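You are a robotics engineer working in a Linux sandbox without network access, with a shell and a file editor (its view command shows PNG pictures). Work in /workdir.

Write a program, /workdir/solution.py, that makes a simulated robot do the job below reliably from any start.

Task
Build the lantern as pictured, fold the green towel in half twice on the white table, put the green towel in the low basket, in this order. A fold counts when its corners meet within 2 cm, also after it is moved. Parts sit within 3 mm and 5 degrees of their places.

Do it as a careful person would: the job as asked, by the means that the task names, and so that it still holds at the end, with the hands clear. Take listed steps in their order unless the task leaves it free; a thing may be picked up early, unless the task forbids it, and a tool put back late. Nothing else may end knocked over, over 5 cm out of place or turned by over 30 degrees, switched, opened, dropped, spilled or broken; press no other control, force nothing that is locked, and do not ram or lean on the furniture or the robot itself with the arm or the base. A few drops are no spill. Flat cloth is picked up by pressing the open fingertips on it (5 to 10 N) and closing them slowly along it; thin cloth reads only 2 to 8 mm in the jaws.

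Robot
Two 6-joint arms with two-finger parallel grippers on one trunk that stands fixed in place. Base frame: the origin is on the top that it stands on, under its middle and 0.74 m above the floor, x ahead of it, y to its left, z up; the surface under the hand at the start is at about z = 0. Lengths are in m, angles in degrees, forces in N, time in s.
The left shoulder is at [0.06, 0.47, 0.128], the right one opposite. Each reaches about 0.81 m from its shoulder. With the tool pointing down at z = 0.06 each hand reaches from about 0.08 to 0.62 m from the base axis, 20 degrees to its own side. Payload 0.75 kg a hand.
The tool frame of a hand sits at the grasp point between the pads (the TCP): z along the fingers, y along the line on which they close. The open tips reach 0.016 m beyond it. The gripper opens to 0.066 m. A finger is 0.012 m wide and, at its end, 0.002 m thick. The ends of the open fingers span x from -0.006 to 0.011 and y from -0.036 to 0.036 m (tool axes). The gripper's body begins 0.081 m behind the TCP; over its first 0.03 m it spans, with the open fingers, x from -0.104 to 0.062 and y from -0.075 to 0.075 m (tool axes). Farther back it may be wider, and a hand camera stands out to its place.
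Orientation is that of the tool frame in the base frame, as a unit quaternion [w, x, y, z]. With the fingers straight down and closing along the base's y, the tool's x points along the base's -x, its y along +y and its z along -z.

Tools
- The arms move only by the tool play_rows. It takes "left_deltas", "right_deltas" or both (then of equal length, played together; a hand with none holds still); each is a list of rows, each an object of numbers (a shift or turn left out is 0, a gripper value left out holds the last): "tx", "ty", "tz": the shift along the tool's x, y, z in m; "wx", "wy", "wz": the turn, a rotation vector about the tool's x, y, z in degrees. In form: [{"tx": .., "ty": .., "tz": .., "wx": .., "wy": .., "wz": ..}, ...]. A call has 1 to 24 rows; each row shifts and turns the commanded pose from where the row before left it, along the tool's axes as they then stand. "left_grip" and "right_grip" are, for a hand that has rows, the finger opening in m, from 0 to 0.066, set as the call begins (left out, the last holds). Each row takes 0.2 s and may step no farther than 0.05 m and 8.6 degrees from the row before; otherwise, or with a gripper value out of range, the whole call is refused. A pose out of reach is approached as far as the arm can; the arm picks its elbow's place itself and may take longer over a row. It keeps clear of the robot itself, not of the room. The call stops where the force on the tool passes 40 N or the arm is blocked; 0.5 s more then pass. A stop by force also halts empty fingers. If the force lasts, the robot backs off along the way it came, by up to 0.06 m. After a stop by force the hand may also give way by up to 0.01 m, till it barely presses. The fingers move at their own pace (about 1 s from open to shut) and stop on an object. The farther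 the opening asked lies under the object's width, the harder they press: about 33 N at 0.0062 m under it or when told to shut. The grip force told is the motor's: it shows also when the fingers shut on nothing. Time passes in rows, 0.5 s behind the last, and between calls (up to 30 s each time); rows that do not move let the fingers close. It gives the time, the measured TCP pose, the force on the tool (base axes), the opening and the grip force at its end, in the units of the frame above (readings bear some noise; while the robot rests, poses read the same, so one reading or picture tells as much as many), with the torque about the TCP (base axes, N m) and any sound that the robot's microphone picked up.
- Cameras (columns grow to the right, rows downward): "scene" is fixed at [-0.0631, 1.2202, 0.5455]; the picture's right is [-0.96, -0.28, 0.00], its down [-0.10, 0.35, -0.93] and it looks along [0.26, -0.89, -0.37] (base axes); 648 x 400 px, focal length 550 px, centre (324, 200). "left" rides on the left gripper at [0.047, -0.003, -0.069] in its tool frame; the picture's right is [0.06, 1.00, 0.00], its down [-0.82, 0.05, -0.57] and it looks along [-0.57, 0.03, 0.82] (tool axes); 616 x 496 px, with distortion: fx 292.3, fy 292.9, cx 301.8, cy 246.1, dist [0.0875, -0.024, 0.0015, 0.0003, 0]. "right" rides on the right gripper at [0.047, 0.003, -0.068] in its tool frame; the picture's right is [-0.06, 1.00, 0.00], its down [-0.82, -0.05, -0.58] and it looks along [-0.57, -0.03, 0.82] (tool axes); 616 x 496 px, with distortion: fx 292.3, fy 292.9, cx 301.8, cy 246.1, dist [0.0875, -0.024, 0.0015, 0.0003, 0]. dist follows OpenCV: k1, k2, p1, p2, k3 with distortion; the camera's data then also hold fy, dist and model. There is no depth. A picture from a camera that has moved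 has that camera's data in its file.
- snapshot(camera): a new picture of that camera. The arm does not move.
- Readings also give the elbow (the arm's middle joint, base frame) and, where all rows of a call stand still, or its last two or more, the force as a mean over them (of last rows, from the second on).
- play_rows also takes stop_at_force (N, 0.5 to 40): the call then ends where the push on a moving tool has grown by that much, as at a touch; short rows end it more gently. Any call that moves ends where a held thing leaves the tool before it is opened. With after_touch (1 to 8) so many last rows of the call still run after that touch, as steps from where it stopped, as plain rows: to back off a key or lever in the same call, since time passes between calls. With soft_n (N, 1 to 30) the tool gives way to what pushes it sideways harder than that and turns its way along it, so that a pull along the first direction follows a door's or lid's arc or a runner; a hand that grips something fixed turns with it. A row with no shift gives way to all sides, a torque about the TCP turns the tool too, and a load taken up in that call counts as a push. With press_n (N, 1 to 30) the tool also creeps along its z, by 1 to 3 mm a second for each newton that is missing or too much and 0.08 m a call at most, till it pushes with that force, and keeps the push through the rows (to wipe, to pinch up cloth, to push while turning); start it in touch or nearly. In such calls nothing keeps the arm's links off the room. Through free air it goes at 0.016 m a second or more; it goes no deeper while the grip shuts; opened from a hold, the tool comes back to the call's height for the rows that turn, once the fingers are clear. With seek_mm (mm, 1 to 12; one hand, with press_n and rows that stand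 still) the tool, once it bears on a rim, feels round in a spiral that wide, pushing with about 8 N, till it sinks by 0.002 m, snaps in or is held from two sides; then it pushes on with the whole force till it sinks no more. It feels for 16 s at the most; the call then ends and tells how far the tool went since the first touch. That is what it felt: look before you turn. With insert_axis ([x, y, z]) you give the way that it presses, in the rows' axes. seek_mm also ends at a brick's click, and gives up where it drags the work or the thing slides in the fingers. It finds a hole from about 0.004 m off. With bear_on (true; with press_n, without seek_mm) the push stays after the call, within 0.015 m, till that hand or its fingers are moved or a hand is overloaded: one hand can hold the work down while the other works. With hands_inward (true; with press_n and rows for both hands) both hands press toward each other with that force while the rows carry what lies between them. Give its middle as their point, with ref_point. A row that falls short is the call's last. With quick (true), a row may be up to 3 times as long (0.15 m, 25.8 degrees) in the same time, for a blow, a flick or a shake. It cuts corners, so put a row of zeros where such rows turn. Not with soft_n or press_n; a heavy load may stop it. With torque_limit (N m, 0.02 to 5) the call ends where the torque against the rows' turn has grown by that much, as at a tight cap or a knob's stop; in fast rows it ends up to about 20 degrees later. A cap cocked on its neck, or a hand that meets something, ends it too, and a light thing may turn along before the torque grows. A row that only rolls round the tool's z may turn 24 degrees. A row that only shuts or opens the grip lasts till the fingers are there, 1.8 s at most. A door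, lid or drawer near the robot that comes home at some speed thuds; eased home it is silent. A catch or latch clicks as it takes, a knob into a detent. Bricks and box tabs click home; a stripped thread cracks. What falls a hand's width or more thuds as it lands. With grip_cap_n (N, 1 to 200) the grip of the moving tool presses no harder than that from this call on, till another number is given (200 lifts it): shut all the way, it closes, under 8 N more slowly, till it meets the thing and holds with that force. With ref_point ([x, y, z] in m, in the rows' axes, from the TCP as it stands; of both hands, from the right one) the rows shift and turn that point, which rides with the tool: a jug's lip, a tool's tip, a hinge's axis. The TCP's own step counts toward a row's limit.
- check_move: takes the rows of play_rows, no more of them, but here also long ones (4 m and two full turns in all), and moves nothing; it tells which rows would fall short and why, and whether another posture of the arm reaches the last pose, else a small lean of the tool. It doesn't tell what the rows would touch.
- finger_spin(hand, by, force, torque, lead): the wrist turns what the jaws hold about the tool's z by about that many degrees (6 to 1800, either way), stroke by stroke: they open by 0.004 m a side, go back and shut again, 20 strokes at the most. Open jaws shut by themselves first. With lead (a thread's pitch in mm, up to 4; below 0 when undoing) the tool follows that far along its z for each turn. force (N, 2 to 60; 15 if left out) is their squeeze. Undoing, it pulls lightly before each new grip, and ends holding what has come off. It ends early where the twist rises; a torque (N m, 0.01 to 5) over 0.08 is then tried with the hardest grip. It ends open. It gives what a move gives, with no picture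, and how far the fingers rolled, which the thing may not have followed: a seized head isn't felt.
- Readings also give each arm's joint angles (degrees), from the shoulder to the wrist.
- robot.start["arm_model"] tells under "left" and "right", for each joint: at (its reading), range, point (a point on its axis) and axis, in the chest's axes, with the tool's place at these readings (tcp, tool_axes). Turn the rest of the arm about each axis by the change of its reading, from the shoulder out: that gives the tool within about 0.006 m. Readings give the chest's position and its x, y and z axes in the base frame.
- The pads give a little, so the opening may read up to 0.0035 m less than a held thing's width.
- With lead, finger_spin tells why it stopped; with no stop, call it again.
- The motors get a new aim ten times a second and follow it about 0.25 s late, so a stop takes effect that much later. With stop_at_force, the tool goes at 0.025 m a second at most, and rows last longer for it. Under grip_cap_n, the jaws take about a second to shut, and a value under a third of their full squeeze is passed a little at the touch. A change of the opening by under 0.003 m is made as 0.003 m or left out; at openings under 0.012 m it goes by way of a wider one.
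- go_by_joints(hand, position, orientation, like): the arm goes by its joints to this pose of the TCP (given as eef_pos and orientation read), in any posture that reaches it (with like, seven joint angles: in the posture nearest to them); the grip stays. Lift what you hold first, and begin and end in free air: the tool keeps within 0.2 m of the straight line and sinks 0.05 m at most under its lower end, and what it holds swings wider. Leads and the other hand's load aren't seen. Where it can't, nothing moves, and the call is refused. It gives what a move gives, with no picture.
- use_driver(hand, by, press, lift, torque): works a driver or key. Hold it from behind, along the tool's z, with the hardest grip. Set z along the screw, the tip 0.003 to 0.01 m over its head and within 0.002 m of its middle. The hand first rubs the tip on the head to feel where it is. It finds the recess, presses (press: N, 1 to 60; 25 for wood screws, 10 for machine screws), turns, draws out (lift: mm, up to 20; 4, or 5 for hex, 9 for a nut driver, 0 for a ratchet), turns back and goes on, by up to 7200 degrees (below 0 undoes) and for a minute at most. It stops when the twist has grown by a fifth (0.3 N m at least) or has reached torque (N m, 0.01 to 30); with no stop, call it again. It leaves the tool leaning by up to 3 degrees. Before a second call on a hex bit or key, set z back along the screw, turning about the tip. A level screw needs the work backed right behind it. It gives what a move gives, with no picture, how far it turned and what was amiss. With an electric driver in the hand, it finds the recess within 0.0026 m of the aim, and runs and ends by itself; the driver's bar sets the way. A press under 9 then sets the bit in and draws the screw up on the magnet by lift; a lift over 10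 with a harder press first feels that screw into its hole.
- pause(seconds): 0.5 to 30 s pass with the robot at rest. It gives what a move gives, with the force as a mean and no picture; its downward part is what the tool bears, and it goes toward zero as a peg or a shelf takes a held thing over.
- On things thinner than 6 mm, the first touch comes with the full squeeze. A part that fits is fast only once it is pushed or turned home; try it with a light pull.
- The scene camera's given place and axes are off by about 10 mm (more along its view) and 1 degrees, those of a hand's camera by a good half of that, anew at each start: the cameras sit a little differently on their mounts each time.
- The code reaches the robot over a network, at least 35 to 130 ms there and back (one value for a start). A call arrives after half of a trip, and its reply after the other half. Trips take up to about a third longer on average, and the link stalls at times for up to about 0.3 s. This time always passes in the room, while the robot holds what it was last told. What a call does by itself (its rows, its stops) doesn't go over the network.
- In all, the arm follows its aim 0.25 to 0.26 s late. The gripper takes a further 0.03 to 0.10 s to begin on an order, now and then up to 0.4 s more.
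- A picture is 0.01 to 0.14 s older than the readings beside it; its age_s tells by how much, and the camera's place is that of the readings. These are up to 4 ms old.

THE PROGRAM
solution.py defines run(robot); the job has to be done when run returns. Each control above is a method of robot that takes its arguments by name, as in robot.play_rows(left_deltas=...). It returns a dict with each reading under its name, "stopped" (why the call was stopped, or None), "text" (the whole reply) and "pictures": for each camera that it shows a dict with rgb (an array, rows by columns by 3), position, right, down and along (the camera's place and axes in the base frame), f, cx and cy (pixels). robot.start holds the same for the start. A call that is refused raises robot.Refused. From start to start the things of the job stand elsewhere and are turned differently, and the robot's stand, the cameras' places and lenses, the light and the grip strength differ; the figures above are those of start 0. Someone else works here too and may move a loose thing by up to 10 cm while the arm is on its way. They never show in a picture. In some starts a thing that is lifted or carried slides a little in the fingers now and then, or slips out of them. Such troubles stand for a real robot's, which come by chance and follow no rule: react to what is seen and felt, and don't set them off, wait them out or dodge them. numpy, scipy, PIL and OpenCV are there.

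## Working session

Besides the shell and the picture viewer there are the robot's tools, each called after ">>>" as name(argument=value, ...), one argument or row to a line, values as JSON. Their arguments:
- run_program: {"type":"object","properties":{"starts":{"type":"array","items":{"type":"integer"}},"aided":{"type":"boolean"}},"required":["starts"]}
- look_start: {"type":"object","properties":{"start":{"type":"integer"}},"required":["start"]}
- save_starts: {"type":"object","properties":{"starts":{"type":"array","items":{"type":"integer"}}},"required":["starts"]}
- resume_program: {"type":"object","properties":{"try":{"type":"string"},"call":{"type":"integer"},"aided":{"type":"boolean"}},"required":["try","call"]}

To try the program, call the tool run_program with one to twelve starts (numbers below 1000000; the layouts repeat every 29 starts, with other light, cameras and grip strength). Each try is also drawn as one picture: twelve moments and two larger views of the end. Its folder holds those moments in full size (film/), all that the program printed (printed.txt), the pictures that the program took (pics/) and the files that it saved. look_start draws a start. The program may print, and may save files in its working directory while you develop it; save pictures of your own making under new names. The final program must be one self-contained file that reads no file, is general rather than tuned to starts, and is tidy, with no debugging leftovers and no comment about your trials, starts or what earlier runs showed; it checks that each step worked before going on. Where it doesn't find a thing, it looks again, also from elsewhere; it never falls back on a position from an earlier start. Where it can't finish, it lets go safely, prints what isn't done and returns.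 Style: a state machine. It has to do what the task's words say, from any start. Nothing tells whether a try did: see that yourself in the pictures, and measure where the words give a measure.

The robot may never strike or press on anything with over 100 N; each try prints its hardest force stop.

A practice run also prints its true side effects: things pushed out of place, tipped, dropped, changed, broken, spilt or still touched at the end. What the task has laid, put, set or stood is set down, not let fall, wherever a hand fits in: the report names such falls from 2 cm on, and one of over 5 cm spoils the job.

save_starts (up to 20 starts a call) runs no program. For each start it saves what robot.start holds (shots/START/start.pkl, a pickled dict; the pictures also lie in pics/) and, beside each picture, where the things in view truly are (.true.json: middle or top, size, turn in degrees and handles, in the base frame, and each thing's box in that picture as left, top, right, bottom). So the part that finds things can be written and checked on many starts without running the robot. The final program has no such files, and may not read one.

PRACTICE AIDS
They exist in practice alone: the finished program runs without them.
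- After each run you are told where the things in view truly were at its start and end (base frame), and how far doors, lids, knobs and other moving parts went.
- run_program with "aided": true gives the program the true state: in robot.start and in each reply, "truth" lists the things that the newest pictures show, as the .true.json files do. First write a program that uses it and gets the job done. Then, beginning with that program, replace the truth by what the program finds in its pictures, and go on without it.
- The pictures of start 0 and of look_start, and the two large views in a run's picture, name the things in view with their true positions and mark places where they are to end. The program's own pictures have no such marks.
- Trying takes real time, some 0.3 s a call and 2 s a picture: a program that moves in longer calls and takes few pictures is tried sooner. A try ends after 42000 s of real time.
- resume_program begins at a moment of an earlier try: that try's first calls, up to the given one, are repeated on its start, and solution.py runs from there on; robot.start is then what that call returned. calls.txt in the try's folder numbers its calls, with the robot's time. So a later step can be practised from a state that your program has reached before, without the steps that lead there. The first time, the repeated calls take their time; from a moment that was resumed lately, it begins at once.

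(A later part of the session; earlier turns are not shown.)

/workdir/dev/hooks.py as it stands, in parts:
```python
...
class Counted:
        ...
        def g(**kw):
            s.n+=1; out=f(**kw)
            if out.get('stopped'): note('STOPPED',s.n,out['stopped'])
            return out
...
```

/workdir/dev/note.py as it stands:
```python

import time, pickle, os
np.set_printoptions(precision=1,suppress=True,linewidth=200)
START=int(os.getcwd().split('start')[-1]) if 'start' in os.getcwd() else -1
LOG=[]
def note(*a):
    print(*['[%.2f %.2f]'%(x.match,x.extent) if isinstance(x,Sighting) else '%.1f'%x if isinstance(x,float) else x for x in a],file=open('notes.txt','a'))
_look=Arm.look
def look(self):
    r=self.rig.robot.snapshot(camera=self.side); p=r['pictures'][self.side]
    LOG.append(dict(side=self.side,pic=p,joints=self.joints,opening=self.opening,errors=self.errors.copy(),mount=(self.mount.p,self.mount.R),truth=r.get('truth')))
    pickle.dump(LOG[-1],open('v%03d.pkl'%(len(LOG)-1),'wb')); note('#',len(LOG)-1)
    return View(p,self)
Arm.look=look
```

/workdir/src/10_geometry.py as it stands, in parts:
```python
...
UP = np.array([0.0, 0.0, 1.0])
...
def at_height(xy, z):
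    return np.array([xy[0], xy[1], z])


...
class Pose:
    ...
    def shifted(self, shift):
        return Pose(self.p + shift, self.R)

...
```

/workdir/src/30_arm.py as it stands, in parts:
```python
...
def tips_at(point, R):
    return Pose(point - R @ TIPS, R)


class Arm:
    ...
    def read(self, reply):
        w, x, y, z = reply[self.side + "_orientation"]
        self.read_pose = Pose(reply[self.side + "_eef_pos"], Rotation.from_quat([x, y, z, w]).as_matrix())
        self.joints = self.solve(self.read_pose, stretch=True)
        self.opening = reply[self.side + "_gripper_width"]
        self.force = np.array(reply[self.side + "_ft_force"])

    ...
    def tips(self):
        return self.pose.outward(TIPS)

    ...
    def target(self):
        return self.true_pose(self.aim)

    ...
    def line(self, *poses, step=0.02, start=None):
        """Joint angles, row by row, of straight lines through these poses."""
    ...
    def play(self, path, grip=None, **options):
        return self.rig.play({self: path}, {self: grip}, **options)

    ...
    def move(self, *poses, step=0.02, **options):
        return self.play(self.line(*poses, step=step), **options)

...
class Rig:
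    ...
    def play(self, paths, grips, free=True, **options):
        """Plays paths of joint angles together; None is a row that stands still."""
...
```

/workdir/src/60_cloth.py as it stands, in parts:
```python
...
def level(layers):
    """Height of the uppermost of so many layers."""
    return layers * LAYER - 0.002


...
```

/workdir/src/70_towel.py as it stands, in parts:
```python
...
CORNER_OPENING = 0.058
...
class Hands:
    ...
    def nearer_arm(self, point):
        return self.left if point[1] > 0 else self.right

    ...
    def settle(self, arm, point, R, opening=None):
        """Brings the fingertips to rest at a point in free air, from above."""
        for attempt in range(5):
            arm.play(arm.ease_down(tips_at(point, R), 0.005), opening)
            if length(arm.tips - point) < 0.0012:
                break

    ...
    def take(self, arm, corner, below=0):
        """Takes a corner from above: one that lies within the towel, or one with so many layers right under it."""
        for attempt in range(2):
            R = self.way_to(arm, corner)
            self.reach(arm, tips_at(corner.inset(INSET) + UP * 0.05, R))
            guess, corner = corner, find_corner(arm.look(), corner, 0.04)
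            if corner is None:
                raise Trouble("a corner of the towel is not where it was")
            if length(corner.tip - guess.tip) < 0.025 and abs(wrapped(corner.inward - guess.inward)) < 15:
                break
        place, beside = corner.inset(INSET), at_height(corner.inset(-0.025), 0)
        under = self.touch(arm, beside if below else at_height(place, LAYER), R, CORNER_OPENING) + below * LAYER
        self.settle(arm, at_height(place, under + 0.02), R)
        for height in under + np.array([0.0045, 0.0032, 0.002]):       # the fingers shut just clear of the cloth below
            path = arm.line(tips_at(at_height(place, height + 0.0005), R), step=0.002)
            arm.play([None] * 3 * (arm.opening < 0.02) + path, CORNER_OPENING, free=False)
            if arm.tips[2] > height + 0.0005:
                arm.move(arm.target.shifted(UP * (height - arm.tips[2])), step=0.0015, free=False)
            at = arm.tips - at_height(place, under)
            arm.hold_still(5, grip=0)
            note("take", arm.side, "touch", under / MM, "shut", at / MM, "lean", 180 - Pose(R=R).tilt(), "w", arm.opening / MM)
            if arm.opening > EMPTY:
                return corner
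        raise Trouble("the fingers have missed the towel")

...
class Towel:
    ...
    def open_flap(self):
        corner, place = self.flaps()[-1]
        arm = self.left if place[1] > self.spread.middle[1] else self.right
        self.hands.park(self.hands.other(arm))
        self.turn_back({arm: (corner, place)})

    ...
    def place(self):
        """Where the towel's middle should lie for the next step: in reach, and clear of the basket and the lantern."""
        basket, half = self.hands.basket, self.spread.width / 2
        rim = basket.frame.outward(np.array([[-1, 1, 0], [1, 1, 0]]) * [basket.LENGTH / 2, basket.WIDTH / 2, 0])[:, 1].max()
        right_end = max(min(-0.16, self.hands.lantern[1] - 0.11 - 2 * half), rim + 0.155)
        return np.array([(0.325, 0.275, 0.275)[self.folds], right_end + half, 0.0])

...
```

```bash
cd /workdir && grep -E -A1 "^pick band" runs/120*/notes.txt | grep -E "gripped|pick band" | sed 's/runs.120_start//; s/.notes.txt//; s/  */ /g' | awk '/gripped/{print prev" | "$0} {prev=$0}' | sed 's/\[1.00 [01].[0-9]*\]//; s/pick band//; s/| [0-9]*-gripped/|/' | cut -c1-110
```

```text
240: -55.3 -10 [256.1 477.8 -0.4] [0.82 0.81] | 65.0 [ 0.1 -1.5 -0.2] [-2.3 0.7 -0.5]
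243: -7.1 -10 [351.6 454.5 -0.5] [0.70 0.69] | 62.8 [ 0.9 -1.8 0.5] [-0.9 0.7 1. ]
243: -3.8 -10 [365.5 450.8 -0.5] [0.69 0.69] | 65.1 [0.5 0.2 0.5] [0. 0.1 0.1]
244: -96.3 -15 [552.2 305.5 -0.7] [0.63 0.63] | 64.0 [ 0.7 -1.2 0.6] [-3.7 2.2 3.6]
244: -103.4 -10 [550.8 294.5 -0.9] [0.61 0.61] | 64.0 [1. 0.3 1. ] [-2.7 1.7 2.7]
244: -40.7 -10 [550.1 285.5 -0.9] [0.71 0.71] | 62.8 [ 0.2 -0.9 1. ] [-4.4 1.9 1.1]
244: -37.6 -10 [561.1 275. -1.1] [0.70 0.70] | 64.0 [-0. -1.8 0.7] [-14.1 6. 0.4]
244: -74.6 -10 [568. 267.6 -1.1] [0.68 0.68] | 64.0 [ 1.2 -0.7 0.4] [0.4 0.8 2.2]
244: -51.6 -10 [570.2 257.7 -1.1] [0.74 0.74] | 64.4 [-0.6 -1. 0.6] [-10.9 5. 2. ]
245: -21.5 -10 [475.4 318.6 -0.6] [0.67 0.67] | 63.5 [-0.3 -0.8 0.2] [-4.1 0.9 0.5]
245: -17.9 -10 [489.8 311.8 -0.8] [0.64 0.63] | 61.0 [0.5 1.1 0.2] [-6.5 0.9 0.5]
245: -24.2 -10 [502.8 308.6 -0.5] [0.64 0.64] | 65.0 [ 0.9 -2.1 1.7] [-3.6 1.3 0.5]
246: -34.8 -10 [308.1 343.5 -0.7] [0.85 0.84] | 64.0 [ 0.6 -1.4 0.8] [-3.6 2.1 -0.3]
246: -31.3 -10 [316.5 337. -0.9] [0.85 0.85] | 65.1 [ 1.1 -1. -0.1] [-2.1 2.2 0.9]
247: -31.8 -10 [453.4 372.4 0.4] [0.76 0.76] | 64.1 [-1. -1.3 0.3] [-5.2 1.5 0. ]
247: -28.5 -10 [460.2 366.6 -0.1] [0.72 0.72] | 65.0 [-0.8 -0.4 0.8] [-3.7 2. 1.1]
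248: -31.6 -10 [333.5 286. -0.9] [0.77 0.77] | 64.6 [ 0.7 -0.9 0.9] [-0.3 0.2 6.2]
249: -41.6 -10 [264.2 296.9 0.3] [0.80 0.80] | 65.1 [ 0.7 0.4 -0.1] [-1. 1.5 0.6]
250: 4.7 0 [317.5 544.6 -1. ] [0.75 0.75] | 65.3 [ 0.9 -0.5 0.6] [-1.4 -1.5 1.1]
252: -18.2 -10 [467.2 347.5 -1.4] [0.71 0.71] | 65.0 [-0.7 -0.2 -0.5] [-4.3 1.6 0.9]
258: 2.2 -10 [354.4 488.8 -0.9] [0.71 0.71] | 65.3 [ 1.1 -1.3 0.4] [-4.2 -0.6 -0.1]
```

```bash
cd /workdir && grep -n "BAND *=" src/40_parts.py; python3 - <<'E'
import glob,re,numpy as np
R=[];seq=[]
for d in sorted(glob.glob('runs/09[3-9]*')+glob.glob('runs/1*')):
    try: L=open(d+'/notes.txt').read().split('\n')
    except: continue
    p=None; s=[]
    for i,l in enumerate(L):
        if l.startswith('pick '): p=l
        if l.startswith('gripped') and p and p.startswith('pick band'):
            n=[float(x) for x in re.findall(r'-?\d+\.?\d*',p)]; g=[float(x) for x in re.findall(r'-?\d+\.?\d*',l)]
            yaw,lean,x,y,z=n[:5]; a=np.radians(yaw); b=np.degrees(np.arctan2(y-470,x-60))
            R.append((g[0],np.hypot(x-60,y-470),lean,abs((yaw-b+180)%360-180),g[1]*np.cos(a)+g[2]*np.sin(a),-g[1]*np.sin(a)+g[2]*np.cos(a),g[3],z,len(s))); s.append(g[0])
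    if s: seq.append(len(s))
R=np.array(R); np.set_printoptions(precision=1,suppress=True); print(np.bincount(seq)); print(np.unique(R[:,0].round(1),return_counts=True))
ok=R[:,0]>64.15
for k,name in enumerate(['w','reach','lean','dyaw','ahead','side','high','z','try']): print(name,np.percentile(R[ok,k],[10,50,90]),np.percentile(R[~ok,k],[10,50,90]))
for lo,hi in ((0,250),(250,350),(350,420),(420,700)): m=(R[:,1]>lo)&(R[:,1]<=hi); print(lo,m.sum(),(~ok[m]).sum())
E
```

```text
49:BAND = Shape("band", BROWN, [(35, 0), (35, 16)], [(35, 0), (35, 16), (-31.7, 0), (-31.7, 16)], [(31.7, 0)])
[ 0 35 15  3  1  1  3]
(array([60.5, 60.9, 61. , 61.1, 61.4, 61.9, 62. , 62.2, 62.4, 62.7, 62.8,
       62.9, 63. , 63.3, 63.5, 63.6, 63.7, 63.9, 64. , 64.1, 64.2, 64.3,
       64.4, 64.5, 64.6, 64.7, 64.8, 64.9, 65. , 65.1, 65.2, 65.3]), array([ 1,  1,  1,  1,  1,  1,  1,  1,  1,  1,  3,  1,  1,  1,  1,  1,  6,
        3,  7,  2,  3,  2,  6,  2,  4,  1,  5,  3, 14, 17,  2,  6]))
w [64.4 65.  65.2] [61.2 63.7 64. ]
reach [250.3 358.3 517.5] [280.2 458.4 521.9]
lean [-10. -10. -10.] [-10. -10. -10.]
dyaw [ 1.4  4.1 72.6] [ 0.4  5.5 77.8]
ahead [-0.6  0.6  1.4] [-0.3  0.7  1.3]
side [-2.  -0.4  0.7] [-1.5 -0.5  0.9]
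high [-0.6  0.3  0.9] [-0.7  0.4  1.1]
z [-1.3 -0.9 -0.1] [-1.7 -1.2 -0.5]
try [0. 0. 2.] [0. 0. 3.]
0 9 2
250 33 8
350 13 3
420 46 23
```

```bash
cd /workdir && python3 - <<'E'
p='src/70_towel.py'; s=open(p).read()
s=s.replace('''        for height in under + np.array([0.0045, 0.0032, 0.002]):       # the fingers shut just clear of the cloth below
            path = arm.line(tips_at(at_height(place, height + 0.0005), R), step=0.002)
            arm.play([None] * 3 * (arm.opening < 0.02) + path, CORNER_OPENING, free=False)
            if arm.tips[2] > height + 0.0005:
                arm.move(arm.target.shifted(UP * (height - arm.tips[2])), step=0.0015, free=False)
''','''        lowest = min(under + 0.0015, level(below + 2))                 # the fingers shut just clear of the cloth below
        for height in np.arange(under + 0.0045, lowest, -0.0014):
            path = arm.line(tips_at(at_height(place, height + 0.0005), R), step=0.002)
            arm.play([None] * 3 * (arm.opening < 0.02) + path, CORNER_OPENING, free=False)
            if arm.tips[2] > height + 0.0005:
                arm.move(arm.target.shifted(UP * (height - arm.tips[2])), step=0.0015, free=False)
            if arm.tips[2] < lowest:
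                self.settle(arm, at_height(place, height), R)
''')
s=s.replace('''        arm = self.left if place[1] > self.spread.middle[1] else self.right
''','''        arm = self.hands.nearer_arm(0.7 * corner.tip + 0.3 * place)
''')
open(p,'w').write(s)
p='src/20_camera.py'; s=open(p).read()
open(p,'w').write(s)
E
grep -n "class Sighting" -A8 src/40_parts.py; grep -n "^Sighting" src/*.py; for s in 244 245 247; do awk '/^==/{c=$0} /^pick band/{print c; exit}' runs/120_start$s/notes.txt; done
```

```text
79:class Sighting:
80-    """A part's outline fitted to a picture."""
81-
82-    def __init__(self, view, shape, pose, match, extent):
83-        self.view, self.shape, self.pose = view, shape, pose
84-        self.match = match                 # share of the visible outline that lies on edges
85-        self.extent = extent               # share of the whole outline that does
86-        self.in_camera = view.camera.inverse() * pose
87-
== pick_part call 133 real 233
== pick_part call 111 real 184
== pick_part call 138 real 229
```

```bash
cd /workdir && ls && wc -l src/*.py && cat mk.sh && ls dev | head -100
```

```text
bak_src_13
bak_src_14
dev
mk.sh
out
pics
runs
shots
solution.py
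src
start0
   110 src/10_geometry.py
   159 src/20_camera.py
   249 src/30_arm.py
   299 src/40_parts.py
   492 src/50_lantern.py
   182 src/60_cloth.py
   529 src/70_towel.py
   172 src/90_job.py
  2192 total
#!/bin/bash
# usage: mk.sh [python lines]  builds the practice solution.py from src/*, the practice hooks and the given lines
cd /workdir; (cat src/*.py dev/note.py dev/hooks.py; for x in "$@"; do if [ -f "$x" ]; then cat "$x"; else echo "$x"; fi; done) > solution.py; python3 -c "import ast;ast.parse(open('/workdir/solution.py').read())" && wc -l solution.py
70_orderA.py
90_orderA.py
all.sh
base0.py
bs.py
cal1.py
cal2.py
cal3.py
cal4.py
cal5.py
cal6.py
carry.py
cloth_lib.py
common.py
cy.py
cyc.py
cyc2.py
cyc3.py
cyc4.py
cyc5.py
cyc6.py
cyc7.py
data.py
e1.py
e10.py
e2.py
e3.py
e4.py
e5.py
e6.py
e7.py
e8.py
e9.py
exp_band.py
exp_cloth1.py
exp_cloth2.py
exp_cloth3.py
exp_cloth4.py
exp_cloth5.py
exp_cloth6.py
exp_cloth7.py
exp_cloth8.py
exp_fine.py
exp_fric.py
exp_l1.py
exp_step.py
exp_tv.py
f1.py
f2.py
f2stat.py
from031.py
gm.py
hooks.py
hs.py
kin0.py
left_behind.py
lib.py
lt.py
m.sh
montage.py
mosaic.py
moved.py
n.sh
note.py
old_60.py
old_70.py
p_band.py
p_ly.py
p_s2.py
p_s3.py
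pp.sh
r068.py
relay.py
sc.py
sc1.py
scs.py
show.py
st.py
t.sh
t_basket.py
t_cal.py
t_cal2.py
t_chart.py
t_cloth.py
t_col.py
t_cup.py
t_lay.py
t_lean.py
t_ly.py
t_p2.py
t_parts.py
t_rims.py
t_roll.py
t_survey.py
t_tea.py
t_tea2.py
t_zoom.py
tails.py
truth.py
tw.py
```

```bash
cd /workdir && cat src/10_geometry.py src/20_camera.py src/30_arm.py
```

```text
"""Builds the candle lantern, folds the green towel twice and lays it in the low basket.

Both arms read their own place a few degrees wrong, so each one first calibrates itself
from what its hand camera sees. A state machine (class Job) then does the steps in order
and checks each of them by eye or by touch before it goes on.
"""
import cv2
import numpy as np
from scipy.optimize import least_squares
from scipy.spatial.transform import Rotation

MM = 0.001
UP = np.array([0.0, 0.0, 1.0])


class Trouble(Exception):
    """A step has not worked; the state machine decides what follows."""


class Slip(Trouble):
    """What the fingers held has left them."""


# ---------------------------------------------------------------- geometry

def unit(v):
    return v / np.maximum(np.linalg.norm(v, axis=-1, keepdims=True), 1e-12)


def length(v):
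    return float(np.linalg.norm(v))


def at_height(xy, z):
    return np.array([xy[0], xy[1], z])


def heading(v):
    return float(np.degrees(np.arctan2(v[1], v[0])))


def direction(degrees):
    return np.array([np.cos(np.radians(degrees)), np.sin(np.radians(degrees)), 0.0])


def wrapped(degrees):
    return (degrees + 180) % 360 - 180


def about_y(degrees):
    c, s = np.cos(np.radians(degrees)), np.sin(np.radians(degrees))
    return np.array([[c, 0, s], [0, 1, 0], [-s, 0, c]])


def about_z(degrees):
    c, s = np.cos(np.radians(degrees)), np.sin(np.radians(degrees))
    return np.array([[c, -s, 0], [s, c, 0], [0, 0, 1]])


def turned(vector):
    """Rotation matrix of a rotation vector in degrees."""
    return cv2.Rodrigues(np.radians(np.asarray(vector, float)))[0]


def turn_of(R):
    """Rotation vector in degrees of a rotation matrix."""
    return np.degrees(Rotation.from_matrix(R).as_rotvec())


def tipped(axis):
    """The least rotation that takes the upright to this axis."""
    return turned(direction(heading(axis) + 90) * np.degrees(np.arctan2(length(axis[:2]), axis[2])))


def hand_axes(yaw, lean=0.0):
    """Fingers down, the camera looking toward `yaw`, the tips leaning that way by `lean`."""
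    return about_z(yaw) @ about_y(180 - lean)


class Pose:
    def __init__(self, p=(0, 0, 0), R=None):
        self.p = np.array(p, float)
        self.R = np.eye(3) if R is None else R

    @staticmethod
    def of(vector):
        """From a shift in mm and a rotation vector in degrees."""
        return Pose(np.asarray(vector[:3]) * MM, turned(vector[3:]))

    def __mul__(self, other):
        return Pose(self.p + self.R @ other.p, self.R @ other.R)

    def inverse(self):
        return Pose(-self.p @ self.R, self.R.T)

    def outward(self, points):
        return points @ self.R.T + self.p

    def inward(self, points):
        return (points - self.p) @ self.R

    def shifted(self, shift):
        return Pose(self.p + shift, self.R)

    def toward(self, other, share):
        return Pose(self.p + (other.p - self.p) * share, self.R @ turned(turn_of(self.R.T @ other.R) * share))

    def tilt(self):
        return float(np.degrees(np.arccos(np.clip(self.R[2, 2], -1, 1))))


# ---------------------------------------------------------------- pictures

def sample(image, pixels):
    pixels = np.asarray(pixels, np.float32)
    if pixels.ndim == 2:
        return sample(image, pixels[:, None])[:, 0]
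    return cv2.remap(image, pixels[..., 0], pixels[..., 1], cv2.INTER_LINEAR, borderMode=cv2.BORDER_REPLICATE)


def blurred(image, sigma):
    return cv2.GaussianBlur(image, (0, 0), sigma)


def disc(radius):
    return cv2.getStructuringElement(cv2.MORPH_ELLIPSE, (2 * radius + 1, 2 * radius + 1))


def find_steps(image, pixels, normals, mix, reach):
    """The clearest rise of a mix of colours along each normal: its place, and its slope against the darker side."""
    steps = np.arange(-reach - 2.5, reach + 2.51, 0.5)
    profile = (sample(image, pixels[:, None] + normals[:, None] * steps[:, None]) * mix[..., None, :]).sum(2)
    rise = profile[:, 5:-3] - profile[:, 3:-5]
    before, peak, after = rise[:, :-2], rise[:, 1:-1], rise[:, 2:]
    darker = np.minimum(np.abs(profile[:, :-10]), np.abs(profile[:, 10:]))
    contrast = peak / (darker + 0.02) * ((peak >= before) & (peak >= after))
    offset = steps[5:-5] + 0.25 * (before - after) / np.minimum(before - 2 * peak + after, -1e-9)
    best = np.arange(len(pixels)), contrast.argmax(1)
    return pixels + normals * np.clip(offset[best], -reach, reach)[:, None], contrast[best]


# Outline of a finger as its camera sees it (mm, tool frame, y from the pad outward):
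# the far edge, the end and the near edge.
FINGER_EDGES = np.array([[[-20.56, 4.87, -33.32], [-1.90, -0.36, 16.0]],
                         [[-1.48, -0.14, 16.0], [6.24, -0.10, 16.0]],
                         [[7.20, 4.14, 13.89], [16.44, 20.54, -28.34]]])


def finger_points(points, side, opening):
    return (np.asarray(points) * MM + [0, opening / 2, 0]) * [1, side, 1]


class View:
    """A picture of a hand camera, with the readings that tell where it was taken from."""

    def __init__(self, picture, arm):
        self.arm, self.joints, self.opening = arm, arm.joints, arm.opening
        self.focal = np.array([picture["f"], picture["fy"]])
        self.centre = np.array([picture["cx"], picture["cy"]]) - 0.5
        self.lens = np.array(picture["dist"], float)
        self.light = blurred((picture["rgb"].astype(np.float32) / 255) ** 2.2, 0.7)
        self.height, self.width = self.light.shape[:2]
        self.white = np.median(self.light[self.light[..., 1] >= np.percentile(self.light[..., 1], 85)], axis=0)
        self.light /= self.white
        coolness = np.clip(blurred((self.light[..., 2] + 0.03) / (self.light[..., 0] + 0.03), 0.7), 0.6, 1.05) ** 3
        self.channels = np.dstack([self.light, coolness])
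        self.place()

    def place(self):
        """Takes the camera's pose and the fingers' outline from the arm's present calibration."""
        self.tool = self.arm.true_pose(self.joints)
        self.camera = self.tool * self.arm.mount
        far, end, near = FINGER_EDGES
        outline = np.array([far[0] + (far[0] - far[1]) * 0.6, far[1], near[0] + [-1, -4.5, 3], near[1],
                            near[1] + [4, 15, -6], near[1] + [4, 70, -6], [-20, 70, -50]])
        outline = np.vstack([np.linspace(a, b, 8) for a, b in zip(outline, np.roll(outline, -1, 0))])
        fingers = np.zeros((self.height, self.width), np.uint8)
        for side in (1, -1):
            points = self.arm.mount.inward(finger_points(outline, side, self.opening))
            cv2.fillPoly(fingers, [np.int32(self.pixels(points))], 1)
        self.clear = 1 - cv2.dilate(fingers, disc(5)).astype(np.float32)
        self.clear[:3] = self.clear[-3:] = self.clear[:, :3] = self.clear[:, -3:] = 0

    def pixels(self, points):
        """Pixels of points in the camera's frame."""
        depth = np.maximum(points[..., 2], 1e-3)
        x, y = np.clip(points[..., 0] / depth, -4, 4), np.clip(points[..., 1] / depth, -4, 4)
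        k1, k2, p1, p2, k3 = self.lens
        r2 = np.minimum(x * x + y * y, 2.2)
        gain = 1 + r2 * (k1 + r2 * (k2 + r2 * k3))
        bent = [x * gain + 2 * p1 * x * y + p2 * (r2 + 2 * x * x), y * gain + p1 * (r2 + 2 * y * y) + 2 * p2 * x * y]
        return np.stack(bent, -1) * self.focal + self.centre

    def project(self, points):
        return self.pixels(self.camera.inward(points))

    def shows(self, pixels):
        return sample(self.clear, pixels) > 0.99

    def from_above(self, chart, z=0.0):
        """The picture laid on the level z as a chart, and where that is valid."""
        pixels = self.project(chart.points(z))
        return sample(self.light, pixels), self.shows(pixels)


class Chart:
    """A grid on the table; rows run along x, columns along y."""

    def __init__(self, low, high, step):
        self.low, self.step = np.array(low[:2], float), step
        self.shape = tuple(np.ceil((np.array(high[:2]) - self.low) / step).astype(int))

    def points(self, z=0.0):
        xy = self.place(np.moveaxis(np.indices(self.shape), 0, -1))
        return np.dstack([xy, np.full(self.shape, z)])

    def place(self, cells):
        return self.low + np.asarray(cells) * self.step

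    def cell(self, points):
        return (np.asarray(points)[..., :2] - self.low) / self.step

    def lookup(self, image, points):
        return sample(image.astype(np.float32), self.cell(points)[..., ::-1])


def find_mount(views, nominal):
    """Where the camera sits on the hand, from the outline of the open fingers."""
    view = views[0]
    image = np.mean([v.light for v in views], axis=0)

    def outline(start):
        shares = [np.linspace(start, 0.94, 24), np.linspace(0.25, 0.75, 6), np.linspace(0.06, 1 - start, 24)]
        points = np.vstack([a + (b - a) * s[:, None] for (a, b), s in zip(FINGER_EDGES, shares)])
        ahead = points + np.vstack([np.tile(unit(b - a), (len(s), 1)) for (a, b), s in zip(FINGER_EDGES, shares)])
        both = [np.vstack([finger_points(p, side, view.opening) for side in (1, -1)]) for p in (points, ahead)]
        return both[0], both[1], np.repeat([1, -1], len(points))[:, None]

    def mount(error):
        return Pose(nominal.p + error[:3] * MM, turned(error[3:]) @ nominal.R)

    def drawn(error, points, ahead, sides):
        pixels = view.pixels(mount(error).inward(points))
        along = unit(view.pixels(mount(error).inward(ahead)) - pixels)
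        return pixels, along[:, ::-1] * [1, -1] * sides

    shifts = np.mgrid[-22:23:2, -16:17:2, -22:23:2].reshape(3, -1).T
    tips = outline(0.45)
    normals = drawn(np.zeros(6), *tips)[1]
    pixels = view.pixels(nominal.inward(tips[0][None] - shifts[:, None] * MM))
    bright = blurred(np.clip(image[..., 1] / 0.25, 0, 1), 2.5)
    score = (sample(bright, pixels + 5 * normals) - sample(bright, pixels - 5 * normals)).mean(1)
    error = np.r_[shifts[score.argmax()], 0.0, 0.0, 0.0]
    for start, reach in ((0.45, 9), (0.25, 6), (0.06, 4), (0.06, 2)):
        edges = outline(start)
        pixels, normals = drawn(error, *edges)
        found, contrast = find_steps(image, pixels, normals, np.full(3, 1 / 3), reach)
        good = (contrast > 0.4) & (found > 3).all(1) & (found < [view.width - 4, view.height - 4]).all(1)

        def misfit(e):
            gaps = ((drawn(e, *edges)[0] - found) * normals).sum(1)
            return np.r_[gaps[good] / 0.6, e[:3] / 8, e[3:] / 0.7]

        fit = least_squares(misfit, error, loss="cauchy")
        error = fit.x
    if (np.abs(fit.fun[:-6]) < 1).sum() < 55:
        raise Trouble("the fingers do not stand out in the pictures")
    return mount(error)


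# ---------------------------------------------------------------- arms

UPPER_ARM, FOREARM, HAND = np.array([0.05955, 0.0, 0.3]), 0.3, 0.1998
JOINT_LIMITS = np.array([[-172, -100, 22, -100, 12, -170], [172, 67, 174, 100, 122, 170]])
ELBOW_LIMIT = -0.575                                       # there may be a wall on the right
FRICTION = np.array([0.17, 0.17, 0.4, 0.2, 0.22, 0.15])    # how far each joint trails its command, degrees
SHOULDER_FRICTION, SHOULDER_SAG = 1.1, 2.45                # more of it, and sag, for each metre of reach
STILL = dict.fromkeys(("tx", "ty", "tz", "wx", "wy", "wz"), 0.0)
OPEN = 0.066
TIPS = np.array([0.0025, 0.0, 0.016])                      # between the fingertips, tool frame


def tips_at(point, R):
    return Pose(point - R @ TIPS, R)


class Arm:
    """One arm: its kinematics, its calibration and its moves. Poses are true poses unless named otherwise."""

    def __init__(self, rig, side):
        self.rig, self.side = rig, side
        start = rig.robot.start
        self.shoulder = np.add(start["arm_model"][side]["point"][1], start["chest position"])
        self.errors = np.zeros(12)         # joint offsets; shift and turn of the hand on the wrist (mm, degrees)
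        self.tint = np.ones(3)             # the white table as this hand's camera shows it
        self.read(start)
        picture = start["pictures"][side]
        axes = Rotation.from_matrix(np.c_[picture["right"], picture["down"], picture["along"]]).as_matrix()
        self.mount = self.read_pose.inverse() * Pose(picture["position"], axes)
        self.restart()

    def read(self, reply):
        w, x, y, z = reply[self.side + "_orientation"]
        self.read_pose = Pose(reply[self.side + "_eef_pos"], Rotation.from_quat([x, y, z, w]).as_matrix())
        self.joints = self.solve(self.read_pose, stretch=True)
        self.opening = reply[self.side + "_gripper_width"]
        self.force = np.array(reply[self.side + "_ft_force"])

    def chain(self, joints):
        upper = about_z(joints[0]) @ about_y(joints[1])
        fore = upper @ about_y(joints[2])
        R = fore @ about_z(joints[3]) @ about_y(joints[4]) @ about_z(joints[5])
        return Pose(self.shoulder + upper @ UPPER_ARM + fore[:, 2] * FOREARM + R[:, 2] * HAND, R)

    def solve(self, pose, stretch=False):
        """Joint angles, elbow up, for a pose as the arm reads it; None beyond its reach."""
        wrist = pose.p - pose.R[:, 2] * HAND - self.shoulder
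        upper, skew = length(UPPER_ARM), np.arctan2(UPPER_ARM[0], UPPER_ARM[2])
        cosine = (wrist @ wrist - upper ** 2 - FOREARM ** 2) / (2 * upper * FOREARM)
        if abs(cosine) > 1 and not stretch:
            return None
        bend = np.arccos(np.clip(cosine, -1, 1))
        lift = (np.arctan2(length(wrist[:2]), wrist[2]) - skew
                - np.arctan2(FOREARM * np.sin(bend), upper + FOREARM * np.cos(bend)))
        waist, lift, elbow = heading(wrist), np.degrees(lift), np.degrees(bend + skew)
        M = (about_z(waist) @ about_y(lift + elbow)).T @ pose.R
        return np.array([waist, lift, elbow, heading(M[:, 2]), np.degrees(np.arccos(np.clip(M[2, 2], -1, 1))),
                         heading([-M[2, 0], M[2, 1]])])

    def true_pose(self, joints, errors=None):
        errors = self.errors if errors is None else errors
        return self.chain(joints + errors[:6]) * Pose.of(errors[6:])

    def joints_for(self, pose, margin=0.0):
        """The readings at which the hand truly has this pose; None where it cannot."""
        joints = self.solve(pose * Pose.of(self.errors[6:]).inverse())
        if joints is None:
            return None
        joints = joints - self.errors[:6]
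        elbow = self.shoulder + about_z(joints[0]) @ about_y(joints[1]) @ UPPER_ARM
        free = (JOINT_LIMITS[0] + margin < joints).all() and (joints < JOINT_LIMITS[1] - margin).all() and elbow[1] > ELBOW_LIMIT
        return joints if free else None

    def reaches(self, *poses):
        return all(self.joints_for(pose) is not None for pose in poses)

    @property
    def pose(self):
        return self.true_pose(self.joints)

    @property
    def tips(self):
        return self.pose.outward(TIPS)

    @property
    def target(self):
        return self.true_pose(self.aim)

    def bearing(self, point):
        return heading(np.asarray(point)[:2] - self.shoulder[:2])

    def needs(self, pose):
        joints = self.joints_for(pose)
        if joints is None:
            raise Trouble(f"the {self.side} hand cannot reach {pose.p.round(3)}")
        return joints

    def swing(self, pose, pace=1.0, start=None):
        """Joint angles, row by row, of an arc about the shoulder to this pose."""
        start, goal = self.aim if start is None else start, self.needs(pose)
        first, last = (self.chain(np.r_[0, q[1:]]).p - self.shoulder for q in (start, goal))
        travel = length(last - first) + np.radians(abs(goal[0] - start[0])) * max(first[0], last[0])
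        turn = np.abs(goal - start)
        spin = abs(goal[0] - start[0] - goal[5] + start[5]) + turn[3] + abs((goal - start)[[1, 2, 4]].sum())
        count = int(max(travel / 0.04, spin / 7.5, turn.max() / 12) / pace) + 1
        path = []
        for share in np.linspace(0, 1, count + 1)[1:-1]:
            joints = start + (goal - start) * share
            place = self.shoulder + about_z(joints[0]) @ (first + (last - first) * share)
            path.append(self.solve(Pose(place, self.chain(joints).R), stretch=True))
        return path + [goal]

    def line(self, *poses, step=0.02, start=None):
        """Joint angles, row by row, of straight lines through these poses."""
        start, path = start or self.target, []
        for pose in poses:
            count = int(max(length(pose.p - start.p) / step, length(turn_of(start.R.T @ pose.R)) / 7.5)) + 1
            path += [self.needs(start.toward(pose, (i + 1) / count)) for i in range(count)]
            start = pose
        return path

    def rows_to(self, joints):
        """Rows to these joint angles; the command leads each joint by its friction."""
        reach = length((self.chain(joints).p - self.shoulder)[:2])
        friction = FRICTION + np.eye(6)[1] * SHOULDER_FRICTION * reach
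        self.lead = np.clip(self.lead + 8 * (joints - self.aim), -friction, friction)
        self.aim = joints
        start, goal = self.command, self.chain(joints + self.lead - np.eye(6)[1] * SHOULDER_SAG * (reach - 0.24))
        whole = start.inverse() * goal
        count = int(max(length(whole.p) / 0.049, length(turn_of(whole.R)) / 8.5)) + 1
        rows = []
        for i in range(count):
            pose = start.toward(goal, (i + 1) / count)
            step = self.command.inverse() * pose
            shift, turn = step.p.round(4), turn_of(step.R).round(2)       # as finely as the robot takes them
            rows.append(dict(zip(STILL, map(float, np.r_[shift, turn]))))
            self.command = self.command * Pose(shift, turned(turn))
        return rows

    def restart(self):
        """After a stop the robot's command starts afresh from where the hand is."""
        self.command, self.aim, self.lead, self.trust = self.read_pose, self.joints, np.zeros(6), 1.0

    def follow_press(self):
        """A call with a set push moves the command along the fingers, to somewhat beyond the touch."""
        along = self.read_pose.R[:, 2]
        self.command = self.command.shifted(along * ((self.read_pose.p - self.chain(self.aim).p) @ along + 0.01))
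        self.aim, self.trust = self.joints, 1.0

    def learn(self):
        """A hand that has come to rest off its aim in free air tells where the command really is."""
        aim = self.chain(self.aim)
        self.command = aim.toward(self.read_pose, self.trust) * aim.inverse() * self.command
        self.trust = max(0.5, self.trust * 0.7)

    def play(self, path, grip=None, **options):
        return self.rig.play({self: path}, {self: grip}, **options)

    def go(self, pose, grip=None, pace=1.0):
        return self.play(self.swing(pose, pace), grip)

    def move(self, *poses, step=0.02, **options):
        return self.play(self.line(*poses, step=step), **options)

    def hold_still(self, rows, grip=None, **options):
        return self.play([None] * rows, grip, free=False, **options)

    def above(self, pose, height):
        """The pose with the fingertips raised to this height, drawn in where the reach ends."""
        lifted = pose.shifted(UP * max(0.0, height - pose.outward(TIPS)[2]))
        for inward in np.arange(0, 0.2, 0.01) if lifted.p[2] > pose.p[2] else []:
            drawn_in = lifted.shifted(-direction(self.bearing(pose.p)) * inward)
            if self.reaches(drawn_in) and self.needs(drawn_in)[2] > 32:
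                return drawn_in
        return pose

    def rise(self, height):
        """Rows that bring the fingertips up to this height."""
        start = self.target
        top = self.above(start, height)
        return self.line(top, step=0.03) if top.p[2] > start.p[2] + 0.005 else []

    def travel(self, pose, height, grip=None):
        """Goes to a pose with the fingertips at least this high on the way."""
        above = self.above(pose, height)
        path = self.rise(height)
        path += self.swing(above, start=path[-1] if path else None)
        if above.p[2] > pose.p[2]:
            path += self.line(pose, step=0.025, start=above)
        return self.play(path, grip)

    def ease_down(self, pose, drop):
        """Rows that come straight down onto a pose; each joint ends from the same side every time."""
        top, start = pose.shifted(UP * drop), self.target
        path = self.line(start.shifted(UP * max(0.0, top.p[2] - start.p[2])), top, step=0.008)
        side = np.where(self.needs(pose) - path[-1] < -0.02, -1, 1)
        return path + [path[-1] - side * [0.3, 0, 0, 0.5, 0, 0], path[-1], path[-1]] + self.line(pose, step=0.002, start=top)

    def look(self):
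        return View(self.rig.robot.snapshot(camera=self.side)["pictures"][self.side], self)

    def get_to_know_camera(self, views):
        self.mount = find_mount(views, self.mount)
        self.tint = np.median([view.white / view.white[1] for view in views], axis=0)

    def viewpoint(self, place, spot, twist=0.0):
        """The hand at `place` with `spot` in the part of the picture that the fingers leave free."""
        sight = spot - place - UP * 0.06
        lean = np.degrees(np.arctan2(length(sight[:2]) + 0.04, -sight[2])) - 24
        return Pose(place, turned(unit(sight) * twist) @ hand_axes(heading(sight), lean))


class Rig:
    """Both arms and the calls that move them."""

    def __init__(self, robot):
        self.robot = robot
        self.left, self.right = Arm(self, "left"), Arm(self, "right")

    def play(self, paths, grips, free=True, **options):
        """Plays paths of joint angles together; None is a row that stands still."""
        todo = {arm: list(path) for arm, path in paths.items()}
        while any(todo.values()):
            rows = {arm: [] for arm in todo}
            while any(todo.values()) and max(map(len, rows.values())) < 21:
                for arm, path in todo.items():
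                    joints = path.pop(0) if path else None
                    rows[arm] += [STILL] if joints is None else arm.rows_to(joints)
                for some in rows.values():
                    some += [STILL] * (max(map(len, rows.values())) - len(some))
            call = {arm.side + "_deltas": some for arm, some in rows.items()}
            call.update({arm.side + "_grip": float(np.clip(grip, 0, OPEN)) for arm, grip in grips.items() if grip is not None})
            reply = self.robot.play_rows(**call, **options)
            self.left.read(reply)
            self.right.read(reply)
            cut_short = reply["stopped"] or any("out of reach" in key for key in reply)
            for arm in todo:
                if cut_short:
                    arm.restart()
                elif "press_n" in options:
                    arm.follow_press()
                elif free and not any(todo.values()):
                    arm.learn()
            if reply["stopped"] and "stop_at_force" not in options:
                raise (Slip if "left the tool" in reply["stopped"] else Trouble)(reply["stopped"].split(";")[0])
            if cut_short:
                break
        return reply
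```

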